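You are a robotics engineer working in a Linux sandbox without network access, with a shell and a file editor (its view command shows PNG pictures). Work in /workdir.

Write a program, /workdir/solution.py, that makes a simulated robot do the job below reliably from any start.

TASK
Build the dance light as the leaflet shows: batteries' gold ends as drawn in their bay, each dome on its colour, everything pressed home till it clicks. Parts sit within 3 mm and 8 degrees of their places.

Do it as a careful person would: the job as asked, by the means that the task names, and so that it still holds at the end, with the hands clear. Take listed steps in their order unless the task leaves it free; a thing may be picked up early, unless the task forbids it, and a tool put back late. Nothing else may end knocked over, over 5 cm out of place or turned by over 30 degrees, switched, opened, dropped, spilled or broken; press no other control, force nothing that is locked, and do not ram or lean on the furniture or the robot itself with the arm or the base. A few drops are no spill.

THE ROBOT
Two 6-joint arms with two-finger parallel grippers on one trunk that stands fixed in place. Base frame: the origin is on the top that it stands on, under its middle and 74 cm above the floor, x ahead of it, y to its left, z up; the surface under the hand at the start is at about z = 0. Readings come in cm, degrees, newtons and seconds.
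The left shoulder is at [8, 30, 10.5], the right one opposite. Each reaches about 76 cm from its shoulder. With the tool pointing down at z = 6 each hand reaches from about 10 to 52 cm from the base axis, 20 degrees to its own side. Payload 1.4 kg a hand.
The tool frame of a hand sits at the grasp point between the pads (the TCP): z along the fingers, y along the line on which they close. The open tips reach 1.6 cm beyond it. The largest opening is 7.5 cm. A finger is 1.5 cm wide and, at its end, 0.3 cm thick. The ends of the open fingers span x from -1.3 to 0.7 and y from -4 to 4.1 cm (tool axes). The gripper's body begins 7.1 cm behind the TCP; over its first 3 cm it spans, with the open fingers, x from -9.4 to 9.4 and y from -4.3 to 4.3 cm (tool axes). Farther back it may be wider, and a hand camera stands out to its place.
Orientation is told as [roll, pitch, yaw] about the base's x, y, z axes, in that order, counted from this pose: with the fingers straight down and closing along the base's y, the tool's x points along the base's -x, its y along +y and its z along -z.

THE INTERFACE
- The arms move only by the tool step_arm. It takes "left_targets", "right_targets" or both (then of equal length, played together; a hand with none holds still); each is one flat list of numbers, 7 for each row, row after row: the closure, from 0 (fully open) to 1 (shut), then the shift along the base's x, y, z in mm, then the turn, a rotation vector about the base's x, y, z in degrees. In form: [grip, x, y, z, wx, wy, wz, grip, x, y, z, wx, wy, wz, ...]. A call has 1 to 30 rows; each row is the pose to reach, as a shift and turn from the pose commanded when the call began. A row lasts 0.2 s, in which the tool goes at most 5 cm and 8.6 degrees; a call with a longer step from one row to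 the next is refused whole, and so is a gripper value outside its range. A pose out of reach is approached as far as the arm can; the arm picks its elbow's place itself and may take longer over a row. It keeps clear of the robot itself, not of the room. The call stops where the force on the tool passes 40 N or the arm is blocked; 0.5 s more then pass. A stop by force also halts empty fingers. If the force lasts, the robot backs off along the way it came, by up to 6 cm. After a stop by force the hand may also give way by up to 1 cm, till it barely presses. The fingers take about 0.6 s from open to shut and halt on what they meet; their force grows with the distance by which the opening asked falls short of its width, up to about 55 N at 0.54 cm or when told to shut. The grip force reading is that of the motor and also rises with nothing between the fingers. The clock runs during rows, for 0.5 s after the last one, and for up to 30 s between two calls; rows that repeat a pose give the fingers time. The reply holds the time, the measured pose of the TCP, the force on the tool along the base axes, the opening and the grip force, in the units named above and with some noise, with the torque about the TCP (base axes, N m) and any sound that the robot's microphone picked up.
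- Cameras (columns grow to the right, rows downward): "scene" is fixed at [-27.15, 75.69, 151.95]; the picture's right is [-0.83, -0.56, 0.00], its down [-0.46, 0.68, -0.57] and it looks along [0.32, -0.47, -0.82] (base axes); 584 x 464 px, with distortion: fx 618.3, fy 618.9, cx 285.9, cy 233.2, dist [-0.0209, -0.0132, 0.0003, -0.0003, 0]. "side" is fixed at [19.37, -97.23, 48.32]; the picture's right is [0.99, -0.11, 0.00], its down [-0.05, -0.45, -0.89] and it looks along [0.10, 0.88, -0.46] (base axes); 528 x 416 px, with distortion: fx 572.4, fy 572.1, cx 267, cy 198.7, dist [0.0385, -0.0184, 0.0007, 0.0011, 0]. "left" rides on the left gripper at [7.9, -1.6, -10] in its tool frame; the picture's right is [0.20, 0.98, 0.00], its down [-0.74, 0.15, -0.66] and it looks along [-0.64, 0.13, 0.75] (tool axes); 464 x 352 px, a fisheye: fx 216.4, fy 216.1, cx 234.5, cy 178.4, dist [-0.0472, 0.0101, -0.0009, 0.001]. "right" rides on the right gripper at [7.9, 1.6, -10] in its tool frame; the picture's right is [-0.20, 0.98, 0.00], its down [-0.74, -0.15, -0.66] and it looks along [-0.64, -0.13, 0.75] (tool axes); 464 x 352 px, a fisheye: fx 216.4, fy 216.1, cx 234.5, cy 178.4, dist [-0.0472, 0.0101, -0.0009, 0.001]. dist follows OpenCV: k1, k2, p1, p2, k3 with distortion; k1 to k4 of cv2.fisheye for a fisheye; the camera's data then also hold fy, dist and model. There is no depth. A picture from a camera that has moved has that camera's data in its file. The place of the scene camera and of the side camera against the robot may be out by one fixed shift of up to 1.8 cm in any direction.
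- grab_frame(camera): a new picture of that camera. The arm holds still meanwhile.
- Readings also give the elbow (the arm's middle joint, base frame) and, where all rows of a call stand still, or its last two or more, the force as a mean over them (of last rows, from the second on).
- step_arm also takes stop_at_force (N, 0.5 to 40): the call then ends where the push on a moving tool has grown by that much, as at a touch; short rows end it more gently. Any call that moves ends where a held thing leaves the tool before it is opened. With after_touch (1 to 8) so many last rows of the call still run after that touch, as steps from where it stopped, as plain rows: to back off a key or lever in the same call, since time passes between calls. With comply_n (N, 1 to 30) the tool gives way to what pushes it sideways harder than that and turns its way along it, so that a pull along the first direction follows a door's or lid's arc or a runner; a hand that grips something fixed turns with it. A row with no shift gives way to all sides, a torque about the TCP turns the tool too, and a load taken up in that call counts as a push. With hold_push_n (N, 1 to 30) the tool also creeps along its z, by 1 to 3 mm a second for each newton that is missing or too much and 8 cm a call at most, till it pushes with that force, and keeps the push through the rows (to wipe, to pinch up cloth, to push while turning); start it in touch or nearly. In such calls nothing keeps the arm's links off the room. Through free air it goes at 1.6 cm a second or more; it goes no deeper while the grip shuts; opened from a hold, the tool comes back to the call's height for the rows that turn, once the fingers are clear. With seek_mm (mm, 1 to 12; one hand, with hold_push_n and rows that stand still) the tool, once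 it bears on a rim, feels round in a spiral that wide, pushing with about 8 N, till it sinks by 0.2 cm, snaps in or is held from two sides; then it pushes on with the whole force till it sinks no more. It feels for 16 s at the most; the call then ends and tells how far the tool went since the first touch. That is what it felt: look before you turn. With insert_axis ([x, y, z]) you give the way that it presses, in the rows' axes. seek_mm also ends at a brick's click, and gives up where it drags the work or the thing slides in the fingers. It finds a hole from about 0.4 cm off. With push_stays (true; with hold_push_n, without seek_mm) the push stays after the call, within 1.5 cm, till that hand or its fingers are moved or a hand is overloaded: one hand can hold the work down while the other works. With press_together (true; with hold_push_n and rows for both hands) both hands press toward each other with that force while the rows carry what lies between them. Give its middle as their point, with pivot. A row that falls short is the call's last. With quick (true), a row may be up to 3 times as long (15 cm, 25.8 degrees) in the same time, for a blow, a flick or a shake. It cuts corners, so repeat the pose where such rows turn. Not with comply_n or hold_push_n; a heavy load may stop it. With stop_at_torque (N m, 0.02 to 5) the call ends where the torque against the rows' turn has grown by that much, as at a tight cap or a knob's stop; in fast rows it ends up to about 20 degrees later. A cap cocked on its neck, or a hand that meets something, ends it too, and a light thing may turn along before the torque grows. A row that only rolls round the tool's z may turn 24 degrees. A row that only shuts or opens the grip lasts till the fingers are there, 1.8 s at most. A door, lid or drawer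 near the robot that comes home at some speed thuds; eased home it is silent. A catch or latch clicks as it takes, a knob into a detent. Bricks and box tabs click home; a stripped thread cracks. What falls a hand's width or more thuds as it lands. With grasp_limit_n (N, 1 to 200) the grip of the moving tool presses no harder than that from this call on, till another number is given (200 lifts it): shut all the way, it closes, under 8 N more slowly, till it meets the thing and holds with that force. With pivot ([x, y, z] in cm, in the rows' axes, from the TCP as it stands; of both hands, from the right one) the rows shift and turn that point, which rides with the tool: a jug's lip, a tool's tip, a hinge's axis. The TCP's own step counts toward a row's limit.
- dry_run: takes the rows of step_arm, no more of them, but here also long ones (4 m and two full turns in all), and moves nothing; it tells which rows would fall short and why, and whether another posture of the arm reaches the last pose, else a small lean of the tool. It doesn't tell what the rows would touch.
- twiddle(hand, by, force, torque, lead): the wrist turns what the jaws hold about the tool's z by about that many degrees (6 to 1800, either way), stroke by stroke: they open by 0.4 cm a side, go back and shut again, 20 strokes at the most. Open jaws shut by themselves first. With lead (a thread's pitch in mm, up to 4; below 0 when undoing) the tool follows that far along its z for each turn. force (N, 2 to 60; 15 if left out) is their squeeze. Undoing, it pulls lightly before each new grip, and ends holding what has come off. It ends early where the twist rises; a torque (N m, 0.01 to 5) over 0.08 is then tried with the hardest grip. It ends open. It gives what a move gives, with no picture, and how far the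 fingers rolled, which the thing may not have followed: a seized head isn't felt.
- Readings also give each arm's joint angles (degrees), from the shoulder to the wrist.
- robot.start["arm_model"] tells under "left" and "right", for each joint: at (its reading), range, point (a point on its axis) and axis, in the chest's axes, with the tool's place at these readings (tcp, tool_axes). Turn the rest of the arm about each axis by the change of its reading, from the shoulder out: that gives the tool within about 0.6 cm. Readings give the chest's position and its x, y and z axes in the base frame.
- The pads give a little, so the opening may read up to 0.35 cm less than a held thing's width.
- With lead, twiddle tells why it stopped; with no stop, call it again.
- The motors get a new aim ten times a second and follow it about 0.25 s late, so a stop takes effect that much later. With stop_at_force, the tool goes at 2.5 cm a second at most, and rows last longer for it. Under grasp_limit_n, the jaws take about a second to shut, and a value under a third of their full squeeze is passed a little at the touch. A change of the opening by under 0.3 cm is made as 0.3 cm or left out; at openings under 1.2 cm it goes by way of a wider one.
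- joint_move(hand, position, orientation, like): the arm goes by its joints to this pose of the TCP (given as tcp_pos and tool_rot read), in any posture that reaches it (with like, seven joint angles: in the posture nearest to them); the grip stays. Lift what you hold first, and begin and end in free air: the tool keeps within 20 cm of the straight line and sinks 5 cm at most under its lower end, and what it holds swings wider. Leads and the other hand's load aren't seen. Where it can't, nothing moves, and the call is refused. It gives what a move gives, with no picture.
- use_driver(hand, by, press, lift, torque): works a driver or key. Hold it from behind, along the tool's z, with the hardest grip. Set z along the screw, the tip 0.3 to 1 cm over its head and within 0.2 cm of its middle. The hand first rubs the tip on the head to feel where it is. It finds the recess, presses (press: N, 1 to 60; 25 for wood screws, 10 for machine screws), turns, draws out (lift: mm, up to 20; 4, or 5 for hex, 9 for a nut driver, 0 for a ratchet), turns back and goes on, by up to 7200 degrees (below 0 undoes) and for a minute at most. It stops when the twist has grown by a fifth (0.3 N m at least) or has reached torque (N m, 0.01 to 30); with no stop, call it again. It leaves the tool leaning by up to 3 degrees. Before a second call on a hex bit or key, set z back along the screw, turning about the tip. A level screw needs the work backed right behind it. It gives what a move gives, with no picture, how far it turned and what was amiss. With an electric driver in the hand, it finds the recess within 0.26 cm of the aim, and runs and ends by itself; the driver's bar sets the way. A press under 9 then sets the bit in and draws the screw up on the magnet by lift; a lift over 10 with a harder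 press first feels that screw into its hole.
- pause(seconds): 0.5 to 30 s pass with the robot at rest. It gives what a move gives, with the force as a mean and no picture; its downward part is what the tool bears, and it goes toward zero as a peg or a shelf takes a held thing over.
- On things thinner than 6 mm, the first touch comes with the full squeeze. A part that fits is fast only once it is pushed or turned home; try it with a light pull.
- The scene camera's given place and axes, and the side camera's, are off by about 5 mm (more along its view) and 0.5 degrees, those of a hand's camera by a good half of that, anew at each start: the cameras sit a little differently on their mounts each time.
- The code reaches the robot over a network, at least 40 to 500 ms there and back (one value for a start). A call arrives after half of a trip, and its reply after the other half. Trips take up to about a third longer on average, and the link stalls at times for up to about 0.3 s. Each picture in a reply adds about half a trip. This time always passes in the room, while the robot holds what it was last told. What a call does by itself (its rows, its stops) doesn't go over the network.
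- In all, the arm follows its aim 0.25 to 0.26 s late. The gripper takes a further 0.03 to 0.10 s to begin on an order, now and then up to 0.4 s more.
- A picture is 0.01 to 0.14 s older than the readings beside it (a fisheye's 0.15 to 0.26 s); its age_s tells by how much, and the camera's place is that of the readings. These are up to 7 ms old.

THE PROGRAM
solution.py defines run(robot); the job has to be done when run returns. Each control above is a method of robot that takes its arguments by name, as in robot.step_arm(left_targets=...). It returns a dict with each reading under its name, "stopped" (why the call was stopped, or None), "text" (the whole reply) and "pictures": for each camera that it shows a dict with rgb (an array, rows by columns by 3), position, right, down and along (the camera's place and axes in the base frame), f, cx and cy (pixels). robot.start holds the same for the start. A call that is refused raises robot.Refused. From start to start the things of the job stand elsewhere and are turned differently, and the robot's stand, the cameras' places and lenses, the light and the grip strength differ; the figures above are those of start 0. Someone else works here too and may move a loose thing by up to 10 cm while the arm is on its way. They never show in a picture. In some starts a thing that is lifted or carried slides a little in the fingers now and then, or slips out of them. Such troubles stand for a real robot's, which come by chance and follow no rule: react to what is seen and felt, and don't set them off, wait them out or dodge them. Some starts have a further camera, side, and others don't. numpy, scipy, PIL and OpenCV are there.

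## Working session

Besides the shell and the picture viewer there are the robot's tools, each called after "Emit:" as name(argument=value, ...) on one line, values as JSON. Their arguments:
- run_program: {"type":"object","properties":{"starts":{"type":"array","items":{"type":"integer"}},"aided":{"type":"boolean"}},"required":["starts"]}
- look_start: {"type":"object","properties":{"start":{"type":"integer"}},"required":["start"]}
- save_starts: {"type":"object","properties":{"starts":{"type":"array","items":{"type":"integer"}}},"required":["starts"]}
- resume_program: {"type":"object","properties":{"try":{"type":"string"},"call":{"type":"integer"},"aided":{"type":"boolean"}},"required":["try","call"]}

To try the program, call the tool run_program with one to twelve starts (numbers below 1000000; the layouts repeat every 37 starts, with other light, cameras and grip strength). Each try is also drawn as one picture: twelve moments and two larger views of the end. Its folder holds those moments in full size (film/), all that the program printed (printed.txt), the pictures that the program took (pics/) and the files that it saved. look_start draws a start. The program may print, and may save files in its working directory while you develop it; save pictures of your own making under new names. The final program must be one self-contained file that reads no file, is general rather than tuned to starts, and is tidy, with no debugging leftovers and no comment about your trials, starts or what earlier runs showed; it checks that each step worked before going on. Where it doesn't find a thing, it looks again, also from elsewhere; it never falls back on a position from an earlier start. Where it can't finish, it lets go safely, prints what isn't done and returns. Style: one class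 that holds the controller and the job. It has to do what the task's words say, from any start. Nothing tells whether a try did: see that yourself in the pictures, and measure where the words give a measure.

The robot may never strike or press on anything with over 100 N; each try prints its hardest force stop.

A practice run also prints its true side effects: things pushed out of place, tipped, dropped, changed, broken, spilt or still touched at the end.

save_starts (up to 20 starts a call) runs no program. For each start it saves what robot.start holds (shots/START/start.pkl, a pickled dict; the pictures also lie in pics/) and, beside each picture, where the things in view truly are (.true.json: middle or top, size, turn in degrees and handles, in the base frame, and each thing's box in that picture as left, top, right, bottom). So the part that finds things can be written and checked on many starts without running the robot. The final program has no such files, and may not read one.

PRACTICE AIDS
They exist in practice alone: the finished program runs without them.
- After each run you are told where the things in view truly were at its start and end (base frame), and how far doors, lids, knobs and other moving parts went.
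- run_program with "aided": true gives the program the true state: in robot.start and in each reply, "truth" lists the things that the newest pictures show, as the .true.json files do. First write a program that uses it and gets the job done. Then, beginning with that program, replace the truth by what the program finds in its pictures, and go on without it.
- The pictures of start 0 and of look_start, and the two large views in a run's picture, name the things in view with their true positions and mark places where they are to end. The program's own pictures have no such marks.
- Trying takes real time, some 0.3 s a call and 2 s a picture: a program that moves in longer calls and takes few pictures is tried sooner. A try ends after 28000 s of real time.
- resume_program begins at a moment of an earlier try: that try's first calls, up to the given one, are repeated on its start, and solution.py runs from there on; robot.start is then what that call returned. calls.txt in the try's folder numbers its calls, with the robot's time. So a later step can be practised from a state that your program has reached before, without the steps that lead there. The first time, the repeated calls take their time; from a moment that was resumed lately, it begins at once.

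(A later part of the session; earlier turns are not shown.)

```bash
cd /workdir; wc -l src/*.py; ls src; cat src/a_geometry.py src/b_shapes.py
```

```text
   232 src/a_geometry.py
   218 src/b_shapes.py
   195 src/c_kitvision.py
   254 src/d_partvision.py
   183 src/e_room.py
   405 src/k_control.py
   109 src/m_plan.py
   307 src/n_handle.py
    92 src/p_job.py
  1995 total
a_geometry.py
b_shapes.py
c_kitvision.py
d_partvision.py
e_room.py
k_control.py
m_plan.py
n_handle.py
p_job.py
"""Builds the dance light: batteries, cover, bulbs, domes, knob, spindle and mirror ball.

Lengths are in cm, angles in degrees, poses are 4 x 4 matrices in the robot's base frame.
The pose of a part has its z along the part's axis, pointing up once the part is built in.
"""
import time
from functools import lru_cache
from types import SimpleNamespace as Record

import cv2
import numpy as np
from scipy.ndimage import gaussian_filter1d
from scipy.optimize import least_squares
from scipy.spatial.transform import Rotation

# ---------------------------------------------------------------- poses

X, Y, Z = np.eye(3)


def turn(axis, degrees):
    """Poses turned about the x (0), y (1) or z (2) axis."""
    angle = np.radians(degrees)
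    pose = np.zeros(np.shape(angle) + (4, 4))
    i, j = (axis + 1) % 3, (axis + 2) % 3
    pose[..., axis, axis] = pose[..., 3, 3] = 1
    pose[..., i, i] = pose[..., j, j] = np.cos(angle)
    pose[..., j, i] = np.sin(angle)
    pose[..., i, j] = -np.sin(angle)
    return pose


def shift(*vector):
    """Poses shifted by an array of vectors, or by x, y and z."""
    vector = np.asarray(vector[0], float) if len(vector) == 1 else np.stack(np.broadcast_arrays(*vector), -1)
    pose = np.tile(np.eye(4), vector.shape[:-1] + (1, 1))
    pose[..., :3, 3] = vector
    return pose


def twist(six):
    """The pose given by a shift and a rotation vector."""
    pose = shift(six[:3])
    pose[:3, :3] = cv2.Rodrigues(np.radians(np.asarray(six[3:6], float)))[0]
    return pose


def untwist(pose):
    """Shift and rotation vector of poses."""
    return np.concatenate([pose[..., :3, 3], Rotation.from_matrix(pose[..., :3, :3]).as_rotvec(degrees=True)], -1)


def invert(pose):
    result = np.zeros_like(pose)
    result[..., :3, :3] = np.swapaxes(pose[..., :3, :3], -1, -2)
    result[..., :3, 3] = -np.einsum('...ji,...j->...i', pose[..., :3, :3], pose[..., :3, 3])
    result[..., 3, 3] = 1
    return result


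def apply(pose, points):
    """Points (n x 3) carried by a pose, or by each of several poses."""
    points = np.asarray(points, float)
    if pose.ndim == 2:
        return points @ pose[:3, :3].T + pose[:3, 3]
    return points @ np.swapaxes(pose[..., :3, :3], -1, -2) + pose[..., None, :3, 3]


def unit(vector):
    return vector / (np.linalg.norm(vector, axis=-1, keepdims=True) + 1e-12)


def norm(vector):
    return np.linalg.norm(vector, axis=-1)


def angle_between(a, b):
    return np.degrees(np.arccos(np.clip((unit(a) * unit(b)).sum(-1), -1, 1)))


def heading(vector):
    return np.degrees(np.arctan2(vector[..., 1], vector[..., 0]))


def wrap(degrees):
    return (degrees + 180) % 360 - 180


def frame(origin, z, near_x=None):
    """The pose at origin with the given z axis, its x axis as near to near_x as may be."""
    z = unit(np.asarray(z, float))
    if near_x is None:
        near_x = X if abs(z[2]) > 0.7 else Z
    y = unit(np.cross(z, near_x))
    pose = shift(origin)
    pose[:3, :3] = np.c_[np.cross(y, z), y, z]
    return pose


def between(start, end, shares):
    """Poses on the straight way from start to end."""
    shares = np.asarray(shares, float)[:, None]
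    poses = shift(start[:3, 3] + shares * (end[:3, 3] - start[:3, 3]))
    spin = Rotation.from_matrix(end[:3, :3] @ start[:3, :3].T).as_rotvec()
    poses[:, :3, :3] = Rotation.from_rotvec(shares * spin).as_matrix() @ start[:3, :3]
    return poses


def combinations(*values):
    return [grid.ravel() for grid in np.meshgrid(*values, indexing='ij')]


def circle(radius, height, count):
    angle = np.linspace(0, 2 * np.pi, count, endpoint=False)
    return np.c_[radius * np.cos(angle), radius * np.sin(angle), np.full(count, height)]


# ---------------------------------------------------------------- the arms

LIMITS = np.array([[-148, 173], [-88, 118], [2, 175], [-88, 88], [2, 178], [-118, 118]], float)
UPPER_ARM, FOREARM, WRIST, TCP = 26.4, (24.5, 6.0), 7.4, (4.4, 16.63)
FRICTION = np.array([0.22, 0.55, 0.6, 0.5, 0.42, 0.4])  # how far a joint trails its command
BACKLASH = np.array([0.15, 0.035, 0.0, 0.0, 0.06, 0.04])  # how far a link trails its motor
STIFFNESS = np.array([80, 80, 80, 10, 10, 10])  # N m per radian
MOST_WIND_UP = 19
LINK_MASSES = (1.5, 1.0, 0.45, 0.35, 0.7)
PARKED = np.array([-15, -15, 70, 70, 90, 0], float)
DOWN = np.diag([-1.0, 1, -1, 1])


def links(side, q):
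    """The frames of the six joints and of the tool; side is 1 for the left arm and -1 for the right."""
    q = np.asarray(q, float)
    frames = [shift(6, 30 * side, 10.5) @ turn(2, -side * q[..., 0])]
    for step in (shift(2, 0, 0) @ turn(1, q[..., 1]),
                 shift(0, 0, UPPER_ARM) @ turn(1, q[..., 2] - 90),
                 shift(FOREARM[0], 0, FOREARM[1]) @ turn(1, q[..., 3]),
                 shift(WRIST, 0, 0) @ turn(2, side * (q[..., 4] - 90)),
                 turn(0, -side * q[..., 5]),
                 shift(TCP[1], 0, -TCP[0]) @ turn(1, 90)):
        frames.append(frames[-1] @ step)
    return frames


def joint_axes(side, frames):
    """Points on the joints' axes and their directions."""
    columns = ((2, -side), (1, 1), (1, 1), (1, 1), (2, side), (0, -side))
    return (np.stack([f[..., :3, 3] for f in frames[:6]], -2),
            np.stack([sign * f[..., :3, k] for f, (k, sign) in zip(frames, columns)], -2))


def solve_joints(side, tool):
    """Joint angles that bring the tool to the given poses; nan where the arm is too short."""
    wrist = (tool @ [-TCP[0], 0, -TCP[1], 1])[..., :3] - [6, 30 * side, 10.5]
    azimuth = heading(wrist)
    hand = turn(2, -azimuth) @ tool @ turn(1, -90)
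    pitch = np.arctan2(-hand[..., 2, 0], hand[..., 0, 0])
    out = np.hypot(wrist[..., 0], wrist[..., 1]) - 2 - WRIST * np.cos(pitch)
    up = wrist[..., 2] + WRIST * np.sin(pitch)
    a, b, d = UPPER_ARM, np.hypot(*FOREARM), np.hypot(out, up)
    with np.errstate(invalid='ignore'):
        shoulder = np.degrees(np.arctan2(out, up) - np.arccos((a * a + d * d - b * b) / (2 * a * d)))
        elbow = 180 + np.degrees(np.arctan2(FOREARM[1], FOREARM[0]) - np.arccos((a * a + b * b - d * d) / (2 * a * b)))
    return np.stack([-side * azimuth, shoulder, elbow, wrap(np.degrees(pitch) - shoulder - elbow + 90),
                     90 + side * np.degrees(np.arcsin(np.clip(hand[..., 1, 0], -1, 1))),
                     -side * np.degrees(np.arctan2(-hand[..., 1, 2], hand[..., 1, 1]))], -1)


def droop(side, q):
    """How far the arm's own weight turns each link beyond its motor."""
    frames = links(side, q)
    points, axes = joint_axes(side, frames)
    centres = [(points[..., k, :] + points[..., k + 1, :]) / 2 for k in (1, 2, 3)]
    centres += [points[..., 4, :], (frames[6] @ [-TCP[0], 0, -10, 1])[..., :3]]
    torque = np.zeros(np.shape(q))
    for k, (centre, mass) in enumerate(zip(centres, LINK_MASSES)):
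        moment = (np.cross((centre[..., None, :] - points) / 100, -9.81 * mass * Z) * axes).sum(-1)
        torque[..., :k + 2] += moment[..., :k + 2]
    return 0.07 * torque + np.array([0, 0, 0, 0.12, 0.15, 0]) * np.tanh(torque / 0.1)


def wind_up(side, q, point, force):
    """How far the joints' commands have to lie beyond a posture for the hand to bear down on a point."""
    pivots, axes = joint_axes(side, links(side, q))
    return np.degrees(np.cross(axes, (point - pivots) / 100) @ (-force * Z) / STIFFNESS)


def joint_margin(q):
    """How far postures are from the joints' ends and from the stretched elbow; -99 if out of reach."""
    low, high = LIMITS.T + [[0, 0, 18, 0, 12, 0], [0, 0, -3, 0, -12, 0]]
    return np.nan_to_num(np.minimum(q - low, high - q).min(-1), nan=-99)


# ---------------------------------------------------------------- cameras

def project(view, points):
    """Pixels of points given in the base frame."""
    local = (np.asarray(points) - view.pose[:3, 3]) @ view.pose[:3, :3]
    radius = np.hypot(local[..., 0], local[..., 1]) + 1e-12
    angle = np.arctan2(radius, local[..., 2])
    scale = angle * np.polyval(view.lens, angle * angle) / radius
    return local[..., :2] * scale[..., None] * view.focal + view.centre


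def rays(view, pixels):
    """Unit rays of pixels, in the base frame."""
    plane = (np.asarray(pixels, float) - view.centre) / view.focal
    radius = norm(plane) + 1e-12
    angle = radius
    for _ in range(6):
        angle = radius / np.polyval(view.lens, angle * angle)
    local = np.concatenate([plane * (np.sin(angle) / radius)[..., None], np.cos(angle)[..., None]], -1)
    return local @ view.pose[:3, :3].T


def on_level(view, pixels, height):
    """Where the pixels' rays meet a level plane."""
    ray = rays(view, pixels)
    return view.pose[:3, 3] + ray * ((height - view.pose[2, 3]) / np.minimum(ray[..., 2], -1e-3))[..., None]


def sample(image, pixels):
    """The image's values at pixels that need not be whole."""
    pixels = np.asarray(pixels, np.float32)
    grid = pixels.reshape(-1, pixels.shape[-2] if pixels.ndim > 2 else 1, 2)
    values = cv2.remap(image, grid, None, cv2.INTER_LINEAR, borderMode=cv2.BORDER_CONSTANT)
    return values.reshape(pixels.shape[:-1] + image.shape[2:])


def moved(view, pose):
    """The same picture with its camera put at another pose."""
    return Record(**{**vars(view), 'pose': pose})
# ---------------------------------------------------------------- shapes

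def box(pose, half, corner=0.0, padding=0.0):
    """A solid block; with rounded upright corners it can be a cylinder, and with padding all round a ball."""
    return Record(pose=pose, half=np.asarray(half, float), corner=corner, padding=padding)


def cylinder(pose, radius, bottom, top):
    return box(pose @ shift(0, 0, (bottom + top) / 2), (radius, radius, (top - bottom) / 2), radius)


def distance(solid, points):
    """How far points lie outside a solid."""
    local = np.abs((points - solid.pose[:3, 3]) @ solid.pose[:3, :3]) - solid.half
    x, y, z = local[..., 0] + solid.corner, local[..., 1] + solid.corner, local[..., 2]
    flat = np.hypot(np.maximum(x, 0), np.maximum(y, 0)) + np.minimum(np.maximum(x, y), 0) - solid.corner
    return np.hypot(np.maximum(flat, 0), np.maximum(z, 0)) + np.minimum(np.maximum(flat, z), 0) - solid.padding


def clearance(points, radii, solids, enough=3.0):
    """For each body, made of balls (bodies x balls x 3), the gap to the table and the solids."""
    gap = np.minimum((points[..., 2] - radii).min(-1), enough)
    flat, sizes = points.reshape(-1, 3), np.broadcast_to(radii, points.shape[:-1]).ravel()
    low, high = flat.T - sizes - enough, flat.T + sizes + enough
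    for solid in solids:
        reach = np.abs(solid.pose[:3, :3]) @ solid.half + solid.padding
        near = np.arange(len(flat))
        for k in (2, 1, 0):
            near = near[(low[k, near] < solid.pose[k, 3] + reach[k]) & (high[k, near] > solid.pose[k, 3] - reach[k])]
        np.minimum.at(gap, near // points.shape[-2], distance(solid, flat[near]) - sizes[near])
    return gap


def hidden(view, points, solids, margin=0.12):
    """Which points have a solid between them and the camera."""
    ray = unit(view.pose[:3, 3] - points)
    steps = points[:, None] + ray[:, None] * np.r_[0.3:3:0.3, 3:12:0.6][:, None]
    result = np.zeros(len(points), bool)
    for solid in solids:
        result |= distance(solid, steps).min(1) < margin
    return result


# The outline of a finger in the tool's axes: z, its two edges in x, and its thickness.
FINGER = np.array([[1.6, -0.45, 0.45, 0.3], [0.0, -1.4, 0.65, 0.7], [-2.2, -3.1, 0.75, 1.25], [-4.3, -5.0, 0.8, 2.0],
                   [-5.8, -7.4, 0.8, 2.7], [-7.0, -9.6, 0.8, 3.3]])
FINGER_TIP, PAD, OPENING = 1.6, 1.5, 7.5
UPPER_ARM_SOLID = box(shift(0, 0, 13), (3.5, 4, 16))
ROBOT_FEET = [cylinder(shift(6, 30, 0), 5, 0, 14), cylinder(shift(6, -30, 0), 5, 0, 14), cylinder(shift(-1, 0, 0), 7, 0, 40)]


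def finger_points(width, sign):
    points = []
    for z in (1.6, 1.1, 0.5, -0.2, -1.0, -1.8, -2.6, -3.4, -4.2, -5.0, -5.9, -7.0):
        low, high, thickness = (np.interp(-z, -FINGER[:, 0], FINGER[:, k]) for k in (1, 2, 3))
        for x in np.linspace(low, high, 2 + int((high - low) / 1.8)):
            points += [(x, sign * width / 2, z), (x, sign * (width / 2 + thickness), z)]
    return np.array(points)


def hand_balls(side, width):
    """The gripper and its camera as balls (x, y, z, radius) in the tool's axes."""
    fingers = np.vstack([finger_points(width, 1), finger_points(width, -1)])
    fingers[:, 0] = np.where(fingers[:, 2] > 0.4, np.copysign(np.maximum(abs(fingers[:, 0]), PAD / 2), fingers[:, 0]), fingers[:, 0])
    rack = [(x, y, -8.7, 1.6) for x in (-8.2, -5.5, -2.8, -0.3) for y in (-3.1, 0, 3.1)]
    motor = [(-TCP[0], 0, z, 3.1) for z in (-12, -15, -18, -21)]
    camera = [(8.4, -1.7 * side, -10.5, 2.1), (5, -1.0 * side, -11.7, 1.2), (2, -0.5 * side, -11.7, 1.2)]
    return np.vstack([np.c_[fingers, np.interp(fingers[:, 2], (-3, 0), (0.55, 0))], rack, motor, camera])


def arm_balls(side, q):
    """The forearm and the wrist as balls: their middles for each posture, and their radii."""
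    frames = links(side, q)
    forearm = apply(frames[2], [(x, 0, FOREARM[1]) for x in (4, 9, 14, 19, FOREARM[0])])
    wrist = apply(frames[4], [(0, 0, 0), (0, 0, 3.5), (0, 0, 7)])
    return np.concatenate([forearm, wrist], -2), np.full(8, 3.5)


# ---------------------------------------------------------------- the kit

HUES = {'red': (345, 8), 'orange': (12, 32), 'yellow': (38, 62), 'green': (105, 152), 'blue': (205, 240),
        'purple': (262, 300)}
TOP, HUB, DISC_RADIUS = 4.0, np.array([2.8, 0, 4.0]), 1.9
SOCKETS = HUB + circle(5.2, 0, 6)
SHAFT, BAY = np.array([10.3, -5.6, TOP]), np.array([-8.15, 0, 0.8])
BATTERY_SEATS = (2.53, -2.53)
MAT = 0.8
KIT_SIZE = np.array([12, 7.5, TOP])


def kit_solids(kit):
    """The bare base, with its open bay."""
    walls = [((3.35, 0), (8.65, 7.5)), ((-11.55, 0), (0.45, 7.5)), ((-8.2, 6.45), (3, 1.05)), ((-8.2, -6.45), (3, 1.05))]
    solids = [box(kit @ shift(*middle, TOP / 2), (*half, TOP / 2)) for middle, half in walls]
    solids += [cylinder(kit @ shift(socket), 1.08, 0, 0.6) for socket in SOCKETS]
    return solids + [cylinder(kit @ shift(HUB), 1.15, 0, 1.2), cylinder(kit @ shift(SHAFT), 0.3, 0, 1.0)]


def arc(radius, middle, tall, first, last, count):
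    angle = np.radians(np.linspace(first, last, count))
    return list(zip(radius * np.cos(angle), middle + tall * np.sin(angle)))


# What is known of each kind of part:
#   pieces  the profiles (radius, height) of its convex pieces
#   blocks  the cylinders (radius, bottom, top) that enclose it
#   coat    how it looks at some heights; None stands for its own colour
#   least   how well it has to fit the pictures to count as found
#   middle  the height of its middle, width its thickness there
#   stands  its own heights when it is found upright, foot that at which it may be stood on the table, if at all
#   grips   where to hold it: width, heights, how far the fingertips pass the axis, and the hand's least and most lean
#   nose    the height of the end that has to find the hole
#   clear   how high over its seat it is clear of the base, rim how high it stays if it misses its hole
#   catch   how far off it still finds its hole
DEPTHS = (0.3, 0.45, 0.7)
KINDS = {
    'battery': Record(pieces=[[(1.3, -2.5), (1.3, 2.2)], [(0.35, 2.2), (0.35, 2.5)]], blocks=[(1.3, -2.5, 2.5)],
                      coat=[('gold', 1.2), ('gold', 1.7), ('grey', -0.4), ('grey', -1.6)], least=0.35,
                      middle=0.0, width=2.6, stands=[2.5], foot=None, grips=[(2.6, (0,), DEPTHS, 60, 120)],
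                      nose=0, clear=3.2, rim=1.2, catch=0.25),
    'cover': Record(coat=[('grey', 0.3)], least=0.42, middle=0.3, width=1.2, stands=[], foot=None,
                    grips=[(1.2, (1.1,), DEPTHS, 0, 40)], nose=0, clear=0.4, rim=0.4, catch=0.2),
    'bulb': Record(pieces=[[(0.7, 0)] + arc(0.7, 1.2, 0.7, 0, 90, 6), [(0.27, -0.6), (0.27, 0)]],
                   blocks=[(0.3, -0.6, 0), (0.7, 0, 1.8)], coat=[('white', 0.35), ('white', 0.9), ('white', 1.4)], least=0.35,
                   middle=0.9, width=1.4, stands=[0.75], foot=None, grips=[(1.4, (0.85, 1.05), DEPTHS, 0, 110)],
                   nose=-0.6, clear=0.65, rim=0.5, catch=0.12),
    'dome': Record(pieces=[[(1.4, 0)] + arc(1.4, 2.1, 1.3, 0, 90, 7)], blocks=[(1.4, 0, 2.7), (1.05, 2.7, 3.4)],
                   coat=[(None, 0.8), (None, 1.7), (None, 2.6)], least=0.45,
                   middle=1.6, width=2.8, stands=[0], foot=0, grips=[(2.8, (1.6,), DEPTHS, 0, 110)],
                   nose=0, clear=2.6, rim=0.6, catch=0.14),
    'knob': Record(pieces=[[(1.0, 0), (1.0, 1.8)]], blocks=[(1.0, 0, 1.8)], coat=[('white', 0.6), ('white', 1.3)], least=0.5,
                   middle=0.9, width=2.0, stands=[0], foot=0, grips=[(2.0, (1.1,), DEPTHS, 0, 110)],
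                   nose=0, clear=1.0, rim=0.95, catch=0.12),
    'spindle': Record(pieces=[[(0.6, 0.3), (0.6, 5.1)], [(0.9, 0), (0.9, 0.3)], [(0.38, 5.1), (0.38, 6.35)],
                              [(0.38, -1.2), (0.38, 0)]], blocks=[(0.9, 0, 0.3), (0.6, -1.2, 6.35)], coat=[], least=0.28,
                      middle=2.6, width=1.2, stands=[1.2], foot=None, grips=[(1.2, (2.0, 3.0), DEPTHS, 0, 110)],
                      nose=-1.2, clear=1.2, rim=1.2, catch=0.1),
    'ball': Record(pieces=[arc(3.97, 0, 3.97, -90, 90, 19), [(0.95, 3.8), (0.95, 5.85)], [(0.9, -4.25), (0.9, -3.8)],
                           [(0.95, 5.85)], [(0.9, -4.25)], [(0.42, -4.25)]],
                   blocks=[(1.0, -4.25, 5.9)], coat=[], least=0.28,
                   middle=0.0, width=7.9, stands=[4.53, 4.25], foot=4.25, grips=[(1.95, (5.0, 5.25), DEPTHS, 0, 105)],
                   nose=-4.25, clear=1.3, rim=1.2, catch=0.12),
}
NIP = 1.15  # the ball is too big for the fingers, but their tips can nip it this far short of its middle
PLATE, FIN = np.array([3.2, 5.7, 0.15]), np.array([0.5, 1.8, 0.75])


def part_solids(kind, pose):
    if kind == 'cover':
        return [box(pose @ shift(0, 0, PLATE[2]), PLATE), box(pose @ shift(0, 0, 2 * PLATE[2] + FIN[2]), FIN)]
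    globe = [box(pose, (0, 0, 0), 0, KINDS[kind].width / 2)] * (kind == 'ball')
    return globe + [cylinder(pose, *block) for block in KINDS[kind].blocks]


@lru_cache(None)
def pieces(kind, count=28):
    """Points on each convex piece of a part, in its own axes."""
    if kind == 'cover':
        corners = np.stack(combinations(*[(-1, 1)] * 3), 1)
        return [(corners + Z)[corners[:, 2] > 0] * PLATE, (corners + Z) * FIN + 2 * PLATE * Z]
    return [np.vstack([circle(*point, count) for point in profile]) for profile in KINDS[kind].pieces]


def skin(kind, count):
    """Points all over a part, in its own axes."""
    if kind == 'cover':
        return np.stack(combinations(PLATE[0] * np.linspace(-1, 1, 3), PLATE[1] * np.linspace(-1, 1, 5), [0]), 1)
    return np.vstack(pieces(kind, count))


@lru_cache(None)
def grips(kind):
    """The ways to hold a part: the tool's poses in the part's axes and their merit. Only a firm grip can press it home."""
    found = []
    for width, heights, depths, least, most in KINDS[kind].grips:
        leans = np.arange(-120, 121, 5 if kind in ('bulb', 'dome') else 10)
        lean, depth, height = combinations(leans[(abs(leans) >= least) & (abs(leans) <= most)], depths, heights)
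        holds = shift(0, 0, height) @ turn(1, lean) @ DOWN @ shift(0, 0, depth - FINGER_TIP)
        merit = 6 * (depth - 0.3) - 3 * (height - heights[0]) * (kind != 'spindle')
        if kind == 'ball':
            room = norm(apply(holds, hand_balls(1, width)[:, :3])).min(1) - KINDS[kind].width / 2
            merit += 12 * np.minimum(room - 0.25, 0) - 99 * (room < -0.1)
        found.append(Record(holds=turn(2, 90 * (kind == 'cover')) @ holds, merit=merit, heights=height, leans=lean, firm=True,
                            width=width, opening=width + (2.6 if kind == 'ball' else 1.4), play=(-0.42, 0.12)))
    if kind == 'ball':
        lean, roll = combinations(np.arange(0, 181, 15), np.arange(0, 360, 20))
        holds = turn(1, lean) @ turn(2, roll) @ DOWN @ shift(0, 0, -FINGER_TIP - NIP)
        holds = holds[distance(part_solids(kind, np.eye(4))[1], apply(holds, hand_balls(1, OPENING)[:, :3])).min(1) > 1]
        found.append(Record(holds=holds, merit=np.full(len(holds), -6.0), heights=np.zeros(len(holds)), firm=False,
                            width=7.1, opening=OPENING, play=(-1.2, 0.36)))
    return found


def resting_poses(kind, step, tips=(0,)):
    """The ways in which a part stands and lies on a level plane, with its middle over the origin, or is tipped there."""
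    if kind == 'cover':
        return turn(2, np.arange(0, 180, step / 2))
    tilt, height = {'ball': (119, 3.78), 'spindle': (93.5, 0.75)}.get(kind, (90, KINDS[kind].width / 2))
    yaw, tip = combinations(np.arange(0, 360, step), tips)
    height += abs(tip) / 150 * (kind != 'ball')
    lying = turn(2, yaw) @ shift(0, 0, height) @ turn(1, tilt + tip) @ shift(0, 0, -KINDS[kind].middle)
    return np.concatenate([shift(0, 0, np.array(KINDS[kind].stands)), lying])


def spins(kind, step=12):
    """The turns about its axis that leave a part as it was."""
    return turn(2, np.arange(0, 360, 180 if kind == 'cover' else step))


def middle_of(kind, pose):
    return apply(pose, KINDS[kind].middle * Z)


def nearest_twin(kind, pose, other):
    """The pose, turned about its axis as far as the part allows, to be most like the other."""
    if kind == 'cover':
        return max(pose @ spins(kind), key=lambda twin: twin[:3, 0] @ other[:3, 0])
    return frame(pose[:3, 3], pose[:3, 2], other[:3, 0])
```

```bash
cd /workdir; cat src/k_control.py
```

```text
# ---------------------------------------------------------------- the controller and the job

HOVER = 2.5  # how high over a part the hand begins to move straight
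RELEASE_GAP = 0.7  # how much wider than a part the fingers are opened to let it go
GRIP_FORCE, NIP_FORCE = 45, 20
RELAY_COST = 2.5  # how much better a way home by way of the table has to be than the direct one
ATTEMPTS = 8
PICTURE_AGE = 0.35  # a picture shows the past, so the arm has to have been at rest for so long
# The way of the cover's low corner: how far it is from its place, its height, the share of the tilt, and the yaw.
HOOKING = np.array([(0.3, 0.9, 1, 0), (0.3, 0.45, 1, 0), (0.3, 0.2, 1, 0), (0.3, 0, 1, 0), (0.3, 0, 1, 0), (0, 0, 1, 0),
                    (-0.25, 0, 1, 0), (-0.5, 0, 1, 0), (-0.5, 0, 1, 1.5), (-0.5, 0, 0.8, -1.5), (-0.5, 0, 0.6, 1.5),
                    (-0.5, 0, 0.4, -1.5), (-0.5, 0, 0.2, 0.8), (-0.5, 0, 0, -0.8), (-0.5, 0, 0, 1.5), (-0.5, 0, 0, 0),
                    (-0.5, 0, 0, -1.5), (-0.25, 0, 0, 0), (0, 0, 0, 0), (0, 0, 0, 0)])
WANTED = {'battery': 2, 'bulb': 6}
# Till the room has been seen, the hands stay high and no farther ahead than they are at the start.
UNSEEN_ROOM = Record(solids=[box(shift(63, 0, 15), (15, 70, 15)), box(shift(30, 0, 4), (25, 70, 5))])


def leaflet():
    """The stages of the job in their order, each with its steps; how the batteries lie is left to be seen."""
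    def stage(kind, seats, colours=(None,) * 6):
        return [Record(kind=kind, colour=colour, seat=seat, attempts=0, done=False) for seat, colour in zip(seats, colours)]
    return [stage('battery', [None, None]), stage('cover', [shift(BAY[0], 0, 3.6)]), stage('bulb', shift(SOCKETS + 0.65 * Z)),
            stage('dome', shift(SOCKETS), HUES), stage('knob', [shift(SHAFT)]), stage('spindle', [shift(HUB + 1.2 * Z)]),
            stage('ball', [shift(HUB + 10.55 * Z)])]


def is_parked(arm):
    return np.abs(arm.q - PARKED).max() < 5


def roominess(gap):
    """What a gap between the hand and the things round it is worth."""
    return 6 * np.minimum(gap, 0.4) + np.minimum(gap, 1.5) + 20 * np.minimum(gap - 0.05, 0)


class Setback(Exception):
    """A step did not work out and has to be begun again."""


class NoWay(Setback):
    """The arm cannot get to where it is wanted."""


class DanceLight:

    def __init__(self, robot):
        self.robot = robot
        self.arms = [Record(name=name, side=side, errors=slice(first, first + 17), grip=0.0, held=None,
                            greys=np.ones((1, 3)), play=FRICTION.copy(), slack=np.zeros(6), motors=None)
                     for name, side, first in (('left', 1, 0), ('right', -1, 17))]
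        self.clicked = False
        self.read(robot.start)
        for arm in self.arms:
            arm.command = arm.motors.copy()
            picture = robot.start['pictures'].get(arm.name) or self.grab(arm.name)
            arm.seat = invert(links(arm.side, arm.motors)[6]) @ camera_pose(picture)
        self.state = np.zeros(37)  # the errors of both arms, then x, y and yaw of the base
        self.state[34] = 30
        self.covariance = np.diag(np.r_[ARM_SPREAD, ARM_SPREAD, 5, 5, 20] ** 2)
        self.room, self.wood, self.parts = UNSEEN_ROOM, [], []
        self.mistakes = []  # the parts that a closer look did not bear out
        self.failures = []  # the poses of the tool at which taking or pressing a part went wrong
        self.stages, self.surveys = leaflet(), 0
        self.random = np.random.default_rng(0)

    # ---- readings

    def read(self, reply):
        self.reply = reply
        heard = reply.get('heard') or ''
        if 'snap' in heard or 'pop' in heard:
            self.clicked = heard.rfind('snap') > heard.rfind('pop')
        for arm in self.arms:
            pose = shift(reply[arm.name + '_tcp_pos'])
            pose[:3, :3] = Rotation.from_euler('xyz', reply[arm.name + '_tool_rot'], degrees=True).as_matrix()
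            motors = solve_joints(arm.side, pose @ DOWN)
            told = np.delete(reply[arm.name + '_joint angles'], 2)
            if not np.all(np.abs(motors - told) < 0.5):
                motors = told
            if arm.motors is not None:
                arm.slack = np.clip(arm.slack + motors - arm.motors, -BACKLASH, BACKLASH)
            arm.motors, arm.q = motors, motors - arm.slack
            arm.width = reply[arm.name + '_gripper_width']
            arm.force = np.array(reply[arm.name + '_ft_force'])

    def grab(self, camera):
        return self.robot.grab_frame(camera=camera)['pictures'][camera]

    def other(self, arm):
        return self.arms[arm is self.arms[0]]

    def tool(self, arm, q=None):
        return true_tool(arm.side, self.state[arm.errors], arm.q if q is None else q)

    def postures(self, arm, tool):
        return readings_for(arm.side, self.state[arm.errors], tool)

    def camera_seat(self, arm):
        return arm.seat @ twist(self.state[arm.errors][11:])

    @property
    def kit(self):
        return kit_pose(self.state[34:])

    def look(self, arm):
        """A picture from the hand's camera, with the hand itself marked as hiding the room."""
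        time.sleep(PICTURE_AGE)
        view = make_view(self.grab(arm.name))
        view.tool = self.tool(arm)
        view.pose = view.tool @ self.camera_seat(arm)
        arm.lens = mask_hand(view, arm.width)
        arm.greys = np.vstack([arm.greys, table_greys(arm.lens)])[:1500]
        arm.lens.cast = np.median(arm.greys, 0).astype(np.float32)
        return arm.lens

    # ---- moving

    def send(self, arm, commands, **options):
        """Plays joint commands as rows of the tool's pose; False if the arm was stopped."""
        poses = links(arm.side, np.vstack([arm.command, commands]))[6]
        rows = np.c_[np.full(len(commands), arm.grip), 10 * (poses[1:, :3, 3] - poses[0, :3, 3]),
                     untwist(poses[1:] @ invert(poses[0]))[:, 3:]]
        self.read(self.robot.step_arm(**{arm.name + '_targets': rows.ravel().tolist()}, **options))
        arm.command = arm.motors.copy() if self.reply['stopped'] else commands[-1]
        return not self.reply['stopped']

    def drive(self, arm, corners, pace=4.5, **options):
        """Plays joint commands along straight stretches, no more than pace cm a row."""
        fine = np.vstack([arm.command, corners])
        fine = np.vstack([np.linspace(a, b, 2 + int(np.abs(b - a).max()))[1:] for a, b in zip(fine, fine[1:])])
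        poses = links(arm.side, np.vstack([arm.command, fine]))[6]
        effort = np.cumsum(np.maximum(norm(np.diff(poses[:, :3, 3], axis=0)) / pace,
                                      norm(untwist(poses[1:] @ invert(poses[:-1]))[:, 3:]) / 8.2) + 1e-6)
        marks = np.linspace(0, effort[-1], 2 + int(effort[-1]))[1:]
        commands = np.stack([np.interp(marks, np.r_[0, effort], np.r_[a, b]) for a, b in zip(arm.command, fine.T)], 1)
        return all(self.send(arm, commands[first:first + 30], **options) for first in range(0, len(commands), 30))

    def lead(self, arm, path):
        """Commands that run ahead of a path of postures by what friction and backlash hold the joints back."""
        commands, at, ahead, play = [], arm.q, arm.command - arm.q, arm.play + BACKLASH
        for q in path:
            moving, way = np.abs(q - at) > 0.03, np.sign(q - at)
            needed = play * np.interp(np.abs(q - at), (0.1, 0.8), (0.7, 1))
            ahead = np.where(moving, way * np.clip(way * ahead, needed, play + 0.3), np.clip(ahead, -play - 0.3, play + 0.3))
            at = np.where(moving, q, at)
            commands.append(at + ahead)
        return np.array(commands)

    def follow(self, arm, path, pace=4.5):
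        if not self.drive(arm, self.lead(arm, path), pace):
            raise Setback('the %s arm was stopped: %s' % (arm.name, self.reply['stopped']))

    def solids(self, arm, ignore=None, now=False):
        """All that the arm has to keep clear of: now, or once the other arm has made way."""
        solids = self.room.solids + self.wood + kit_solids(self.kit) + ROBOT_FEET
        for part in self.parts:
            if part is not arm.held and part is not ignore:
                solids = solids + part_solids(part.kind, self.place_of(part))
        other = self.other(arm)
        frames = links(other.side, other.q if now or other.held else PARKED)
        return solids + [box(frames[6] @ shift(0, 0, -10), (10.5, 7, 12)), box(frames[2] @ shift(14, 0, 4), (18, 4, 6)),
                         box(frames[1] @ shift(0, 0, 13), (4, 5, 17))]

    def gap(self, arm, q, width=None, ignore=None, load=True, now=False):
        """How far the arm, with what it holds, is from everything else at each posture."""
        balls = hand_balls(arm.side, arm.width if width is None else width)
        if load and arm.held:
            rim = apply(arm.held.grasp, skin(arm.held.kind, 8))
            balls = np.vstack([balls, np.c_[rim, np.zeros(len(rim))]])
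        hand = apply(self.tool(arm, q), balls[:, :3])
        folded = (distance(UPPER_ARM_SOLID, apply(invert(links(arm.side, q)[1]), hand)) - balls[:, 3]).min(1)
        points, radii = arm_balls(arm.side, q + self.state[arm.errors][:6])
        return np.minimum(folded, clearance(np.concatenate([hand, points], 1), np.r_[balls[:, 3], radii],
                                            self.solids(arm, ignore, now)))

    def route(self, arm, goal):
        """The corners of a way to a posture that keeps clear of everything."""
        def is_clear(a, b):
            path = np.linspace(a, b, 3 + int(np.abs(b - a).max() / 2))
            away = np.abs(path[:, None] - [arm.q, goal]).max(2)
            return np.all(self.gap(arm, path, now=True) > np.minimum((ends - 0.25 + 0.06 * away).min(1), 2.0))

        def ways_out(q):
            tool = self.tool(arm, q)
            lifted = [shift(0, 0, rise) @ tool @ shift(0, 0, -back) for rise, back in ((4, 0), (2, 5), (10, 0), (6, 9))]
            folded = [q + share * (PARKED - q) * [0, 1, 1, 0, 0, 0] for share in (0.3, 0.6, 1)]
            return [[q]] + [[q, via] for via in list(self.postures(arm, np.array(lifted))) + folded
                            if joint_margin(via) > 0 and is_clear(q, via)]

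        def length(way):
            return (20 + np.abs(np.diff(way, axis=0)).max(1)).sum()
        ends = self.gap(arm, np.array([arm.q, goal]), now=True)
        if is_clear(arm.q, goal):
            return [goal]
        trees = ways_out(arm.q), ways_out(goal)
        pairs = [(first, last) for first in trees[0] for last in trees[1]]
        for _ in range(300):
            for first, last in sorted(pairs, key=lambda pair: length(pair[0] + pair[1][::-1])):
                if is_clear(first[-1], last[-1]):
                    way, corners = first + last[::-1], []
                    while len(way) > 1:
                        way = way[next((k for k in range(len(way) - 1, 1, -1) if is_clear(way[0], way[k])), 1):]
                        corners.append(way[0])
                    return corners
            target = self.random.uniform([-70, -40, 40, -30, 40, -110], [90, 50, 140, 85, 140, 110])
            nearest = [min(tree, key=lambda way: norm(way[-1] - target)) for tree in trees]
            steps = [way[-1] + (target - way[-1]) * min(1, 35 / norm(target - way[-1])) for way in nearest]
            pairs = []
            for k, (way, step) in enumerate(zip(nearest, steps)):
                if is_clear(way[-1], step):
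                    trees[k].append(way + [step])
                    pair = [trees[k][-1], min(trees[1 - k], key=lambda other: norm(other[-1] - step))]
                    pairs.append(pair[::1 - 2 * k])
        raise NoWay('no clear way for the %s arm' % arm.name)

    def travel(self, arm, goal):
        other = self.other(arm)
        if goal is not PARKED and not other.held and not is_parked(other):
            self.park(other)
        for corner in self.route(arm, goal):
            self.follow(arm, [corner], 3.0 if arm.held else 4.5)

    def park(self, arm):
        """Takes the arm out of the way; the move by joints there makes sure of what the arm is commanded."""
        self.travel(arm, PARKED)
        tool = links(arm.side, PARKED)[6]
        self.read(self.robot.joint_move(hand=arm.name, position=tool[:3, 3].tolist(), like=np.insert(PARKED, 2, 0).tolist(),
                                        orientation=Rotation.from_matrix((tool @ DOWN)[:3, :3]).as_euler('xyz', True).tolist()))
        arm.command = PARKED.copy()

    def line(self, arm, tool):
        """The postures that lead the tool along a straight line."""
        start = self.tool(arm)
        count = 2 + int(norm(tool[:3, 3] - start[:3, 3]))
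        path = self.postures(arm, between(start, tool, np.linspace(0, 1, count)[1:]))
        if np.isnan(path).any():
            raise Setback('out of reach')
        return np.clip(path, *LIMITS.T)

    def glide(self, arm, tool, pace=1.0):
        self.follow(arm, self.line(arm, tool), pace)

    def settle(self, arm, tool, point, tolerance, most):
        """Nudges the joints till a point in the tool's axes rests where it would at the pose."""
        for _ in range(most):
            if norm((apply(self.tool(arm), point) - apply(tool, point)) / tolerance) < 1:
                break
            self.glide(arm, tool, 0.15)

    def press(self, arm, tool, point, force, way=()):
        """Aims the tool at a pose and winds the soft joints up so far that it bears down on the point with the force."""
        q = self.line(arm, tool)[-1]
        wound = wind_up(arm.side, q, point, force)
        wound *= min(1, MOST_WIND_UP / (np.abs(wound).max() + 1e-9))
        last = q + np.clip(10 * wound, -1, 1) * (arm.play + BACKLASH) + wound
        self.drive(arm, list(self.lead(arm, way)) + [last], 0.2 + force / 25 if force else 0.8)

    def set_grip(self, arm, width, **options):
        arm.grip = float(np.clip(1 - width / OPENING, 0, 1))
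        self.send(arm, np.tile(arm.command, (2, 1)), **options)

    # ---- looking

    def viewpoints(self, arm, target, reach, steepest=35, count=1500, gap=2.5):
        """Postures from which the camera sees the target clear of the fingers, at most so far from straight down."""
        random = self.random
        slant, azimuth = steepest * np.sqrt(random.uniform(0, 1, count)), random.uniform(-180, 180, count)
        sight = turn(2, azimuth) @ turn(1, 180 - slant) @ turn(2, random.uniform(-180, 180, count))
        tools = (shift(target) @ sight @ shift(0, 0, -reach) @ turn(1, random.uniform(10, 24, count))
                 @ shift(-arm.seat[:3, 3]))
        q = self.postures(arm, tools)
        q = q[joint_margin(q) > 5][:250]
        return q[self.gap(arm, q) > gap] if len(q) else q

    def survey(self, arm, spots, reach=32, most=8):
        """Takes pictures till each of the spots on the table has been seen twice from near and above."""
        targets = spots[self.random.integers(0, len(spots), 30)]
        choices = np.vstack([self.viewpoints(arm, target, reach, 40, 60) for target in targets])
        cameras = self.tool(arm, choices) @ self.camera_seat(arm)
        away = cameras[:, None, :3, 3] - spots
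        worth = np.clip(2.2 - norm(away) / reach, 0, 1) * np.clip((60 - angle_between(away, Z)) / 25, 0, 1)
        worth *= is_free(arm.lens, project(moved(arm.lens, np.eye(4)), apply(invert(cameras), spots)))
        wanted, chosen = np.full(len(spots), 1.8), []
        while len(choices) and len(chosen) < most:
            gain = np.minimum(worth, wanted).dot(wanted)
            if gain.max() < 0.04 * len(spots):
                break
            chosen.append(choices[gain.argmax()])
            wanted = np.maximum(wanted - worth[gain.argmax()], 0)
            worth[norm(cameras[:, :3, 3] - cameras[gain.argmax(), :3, 3]) < 0.3 * reach] = 0
        return list(self.tour(arm, chosen))

    def tour(self, arm, postures):
        """Yields a picture from each of the postures that the arm can get to."""
        while postures:
            postures.sort(key=lambda q: np.abs(q - arm.q).max())
            try:
                self.travel(arm, postures.pop(0))
            except NoWay:
                continue
            yield self.look(arm)

    def sight_kit(self, arm, view):
        """Learns from a picture of the base where it stands and how the arm is truly built.

        Gives the pose that the base has for this arm in this posture, or None if the picture does not show it.
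        """
        domed = [part.colour for part in self.parts if part.kind == 'dome' and part.built]
        solids = kit_solids(np.eye(4))[4:]
        solids += [solid for part in self.parts if part.built for solid in part_solids(part.kind, part.seat)]
        if arm.held:
            solids += part_solids(arm.held.kind, invert(self.kit) @ view.tool @ arm.held.grasp)
        kit, matches = find_kit(view, domed)
        if kit is not None:
            fit = fit_discs(view, align_to_spots(view, kit, matches, domed), solids)
        else:
            kit, fit = self.kit, fit_discs(view, invert(self.kit) @ view.pose, solids)
        if not fit:
            return None
        camera, spread = fit

        def misfit(state):
            errors = state[arm.errors]
            expected = invert(kit_pose(state[34:])) @ true_tool(arm.side, errors, arm.q) @ arm.seat @ twist(errors[11:])
            return untwist(shift(-HUB) @ expected @ invert(camera) @ shift(HUB))
        noise = spread + np.diag(ARM_NOISE ** 2)
        slope, miss = jacobian(misfit, self.state), misfit(self.state)
        if miss @ np.linalg.solve(slope @ self.covariance @ slope.T + noise, miss) > 40 or self.covariance[36, 36] > 99:
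            self.forget_kit(5, 20)
            self.state[34:] = *apply(kit, HUB)[:2], heading(kit[:3, 0])
        state = self.state
        for _ in range(3):
            slope = jacobian(misfit, state)
            gain = self.covariance @ slope.T @ np.linalg.inv(slope @ self.covariance @ slope.T + noise)
            state = self.state - gain @ (misfit(state) + slope @ (self.state - state))
        self.state, self.covariance = state, self.covariance - gain @ slope @ self.covariance
        self.note('kit', arm.name, miss, misfit(state), state[34:], np.sqrt(np.diag(spread)))
        leeway = np.diag((3 * ARM_NOISE) ** 2)
        return self.kit @ about_hub(leeway @ np.linalg.solve(leeway + spread, misfit(state)))

    def forget_kit(self, shifted, turned):
        """Allows for the base having been moved by about so much."""
        self.covariance[34:, 34:] += np.diag([shifted, shifted, turned]) ** 2

    def find_base(self, arm):
        """Looks for the base from above, first where it is thought to be and then round about."""
        hub = apply(self.kit, HUB)
        for target in np.vstack([hub, hub, hub + circle(12, 0, 5), [(25, y, TOP) for y in (0, 25, -25)]]):
            choices = self.viewpoints(arm, target, 26 if arm.held is None else 30)
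            if len(choices):
                self.travel(arm, choices[np.abs(choices - arm.q).max(1).argmin()])
                if self.sight_kit(arm, self.look(arm)) is not None:
                    return
        raise Setback('the base is not to be seen')

    def calibrate(self, arm):
        """Looks at the base from postures that differ as much as may be."""
        self.find_base(arm)
        hub = apply(self.kit, HUB)
        choices = np.vstack([self.viewpoints(arm, hub, reach, 50) for reach in (15, 20, 25)])
        chosen = [arm.q]
        for _ in range(7):
            apart = norm((choices[:, None] - chosen) * [1, 1, 1, 1, 1, 0.7]).min(1)
            chosen.append(choices[apart.argmax()])
        for view in self.tour(arm, chosen[1:]):
            self.sight_kit(arm, view)

    def take_stock(self):
        """Looks over the whole table to learn what stands where; every other time from nearer by."""
        self.surveys += 1
        reach = 32 if self.surveys % 2 else 27
        spots = np.stack(combinations(np.arange(10, 70, 3.0), np.arange(-63, 64, 3.0), [0]), 1)
        if self.room is not UNSEEN_ROOM:
            spots = spots[at_cells(self.room.open, spots) > 0.5]
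        views = []
        for arm in self.arms:
            far = norm(spots[:, :2] - [6, 30 * arm.side])
            views += self.survey(arm, spots[(spots[:, 1] * arm.side > -3) & (far > 7) & (far < 63)], reach, int(8200 / reach ** 2))
            self.find_base(arm)
        self.park(arm)
        for view in views:
            blank_out(view, apply(self.kit, KIT_SIZE * np.stack(combinations((-1, 0, 1), (-1, 0, 1), (0, 1)), 1)), 1)
        if self.room is UNSEEN_ROOM:
            self.room = map_room(views) or UNSEEN_ROOM
            if self.room is UNSEEN_ROOM:
                raise Setback('the mats and the leaflet are not to be seen')
        found = find_parts(views, self.room, room_round([box(self.kit, KIT_SIZE)], 1) > 0)
        self.parts = [part for part in self.parts if part.built]
        for part in sorted(found, key=self.doubt):
            if len(self.like(part)) < WANTED.get(part.kind, 1):
                self.parts.append(part)
        self.wood = find_wood(views, self.room, [part for part in self.parts if not part.built])
        self.note('stock', [(part.kind, part.colour, round(part.fit, 2), middle_of(part.kind, part.pose)) for part in self.parts if not part.built])

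    def like(self, sort):
        """The known parts of the same kind and colour."""
        return [part for part in self.parts if (part.kind, part.colour) == (sort.kind, sort.colour)]

    def doubt(self, part):
        """Low for a part that fits the pictures well and is not where one was wrongly seen before."""
        return 0.2 * sum(other.kind == part.kind and norm((other.pose - part.pose)[:3, 3]) < 2 for other in self.mistakes) - part.fit

    def note(self, *what):
        pass
```

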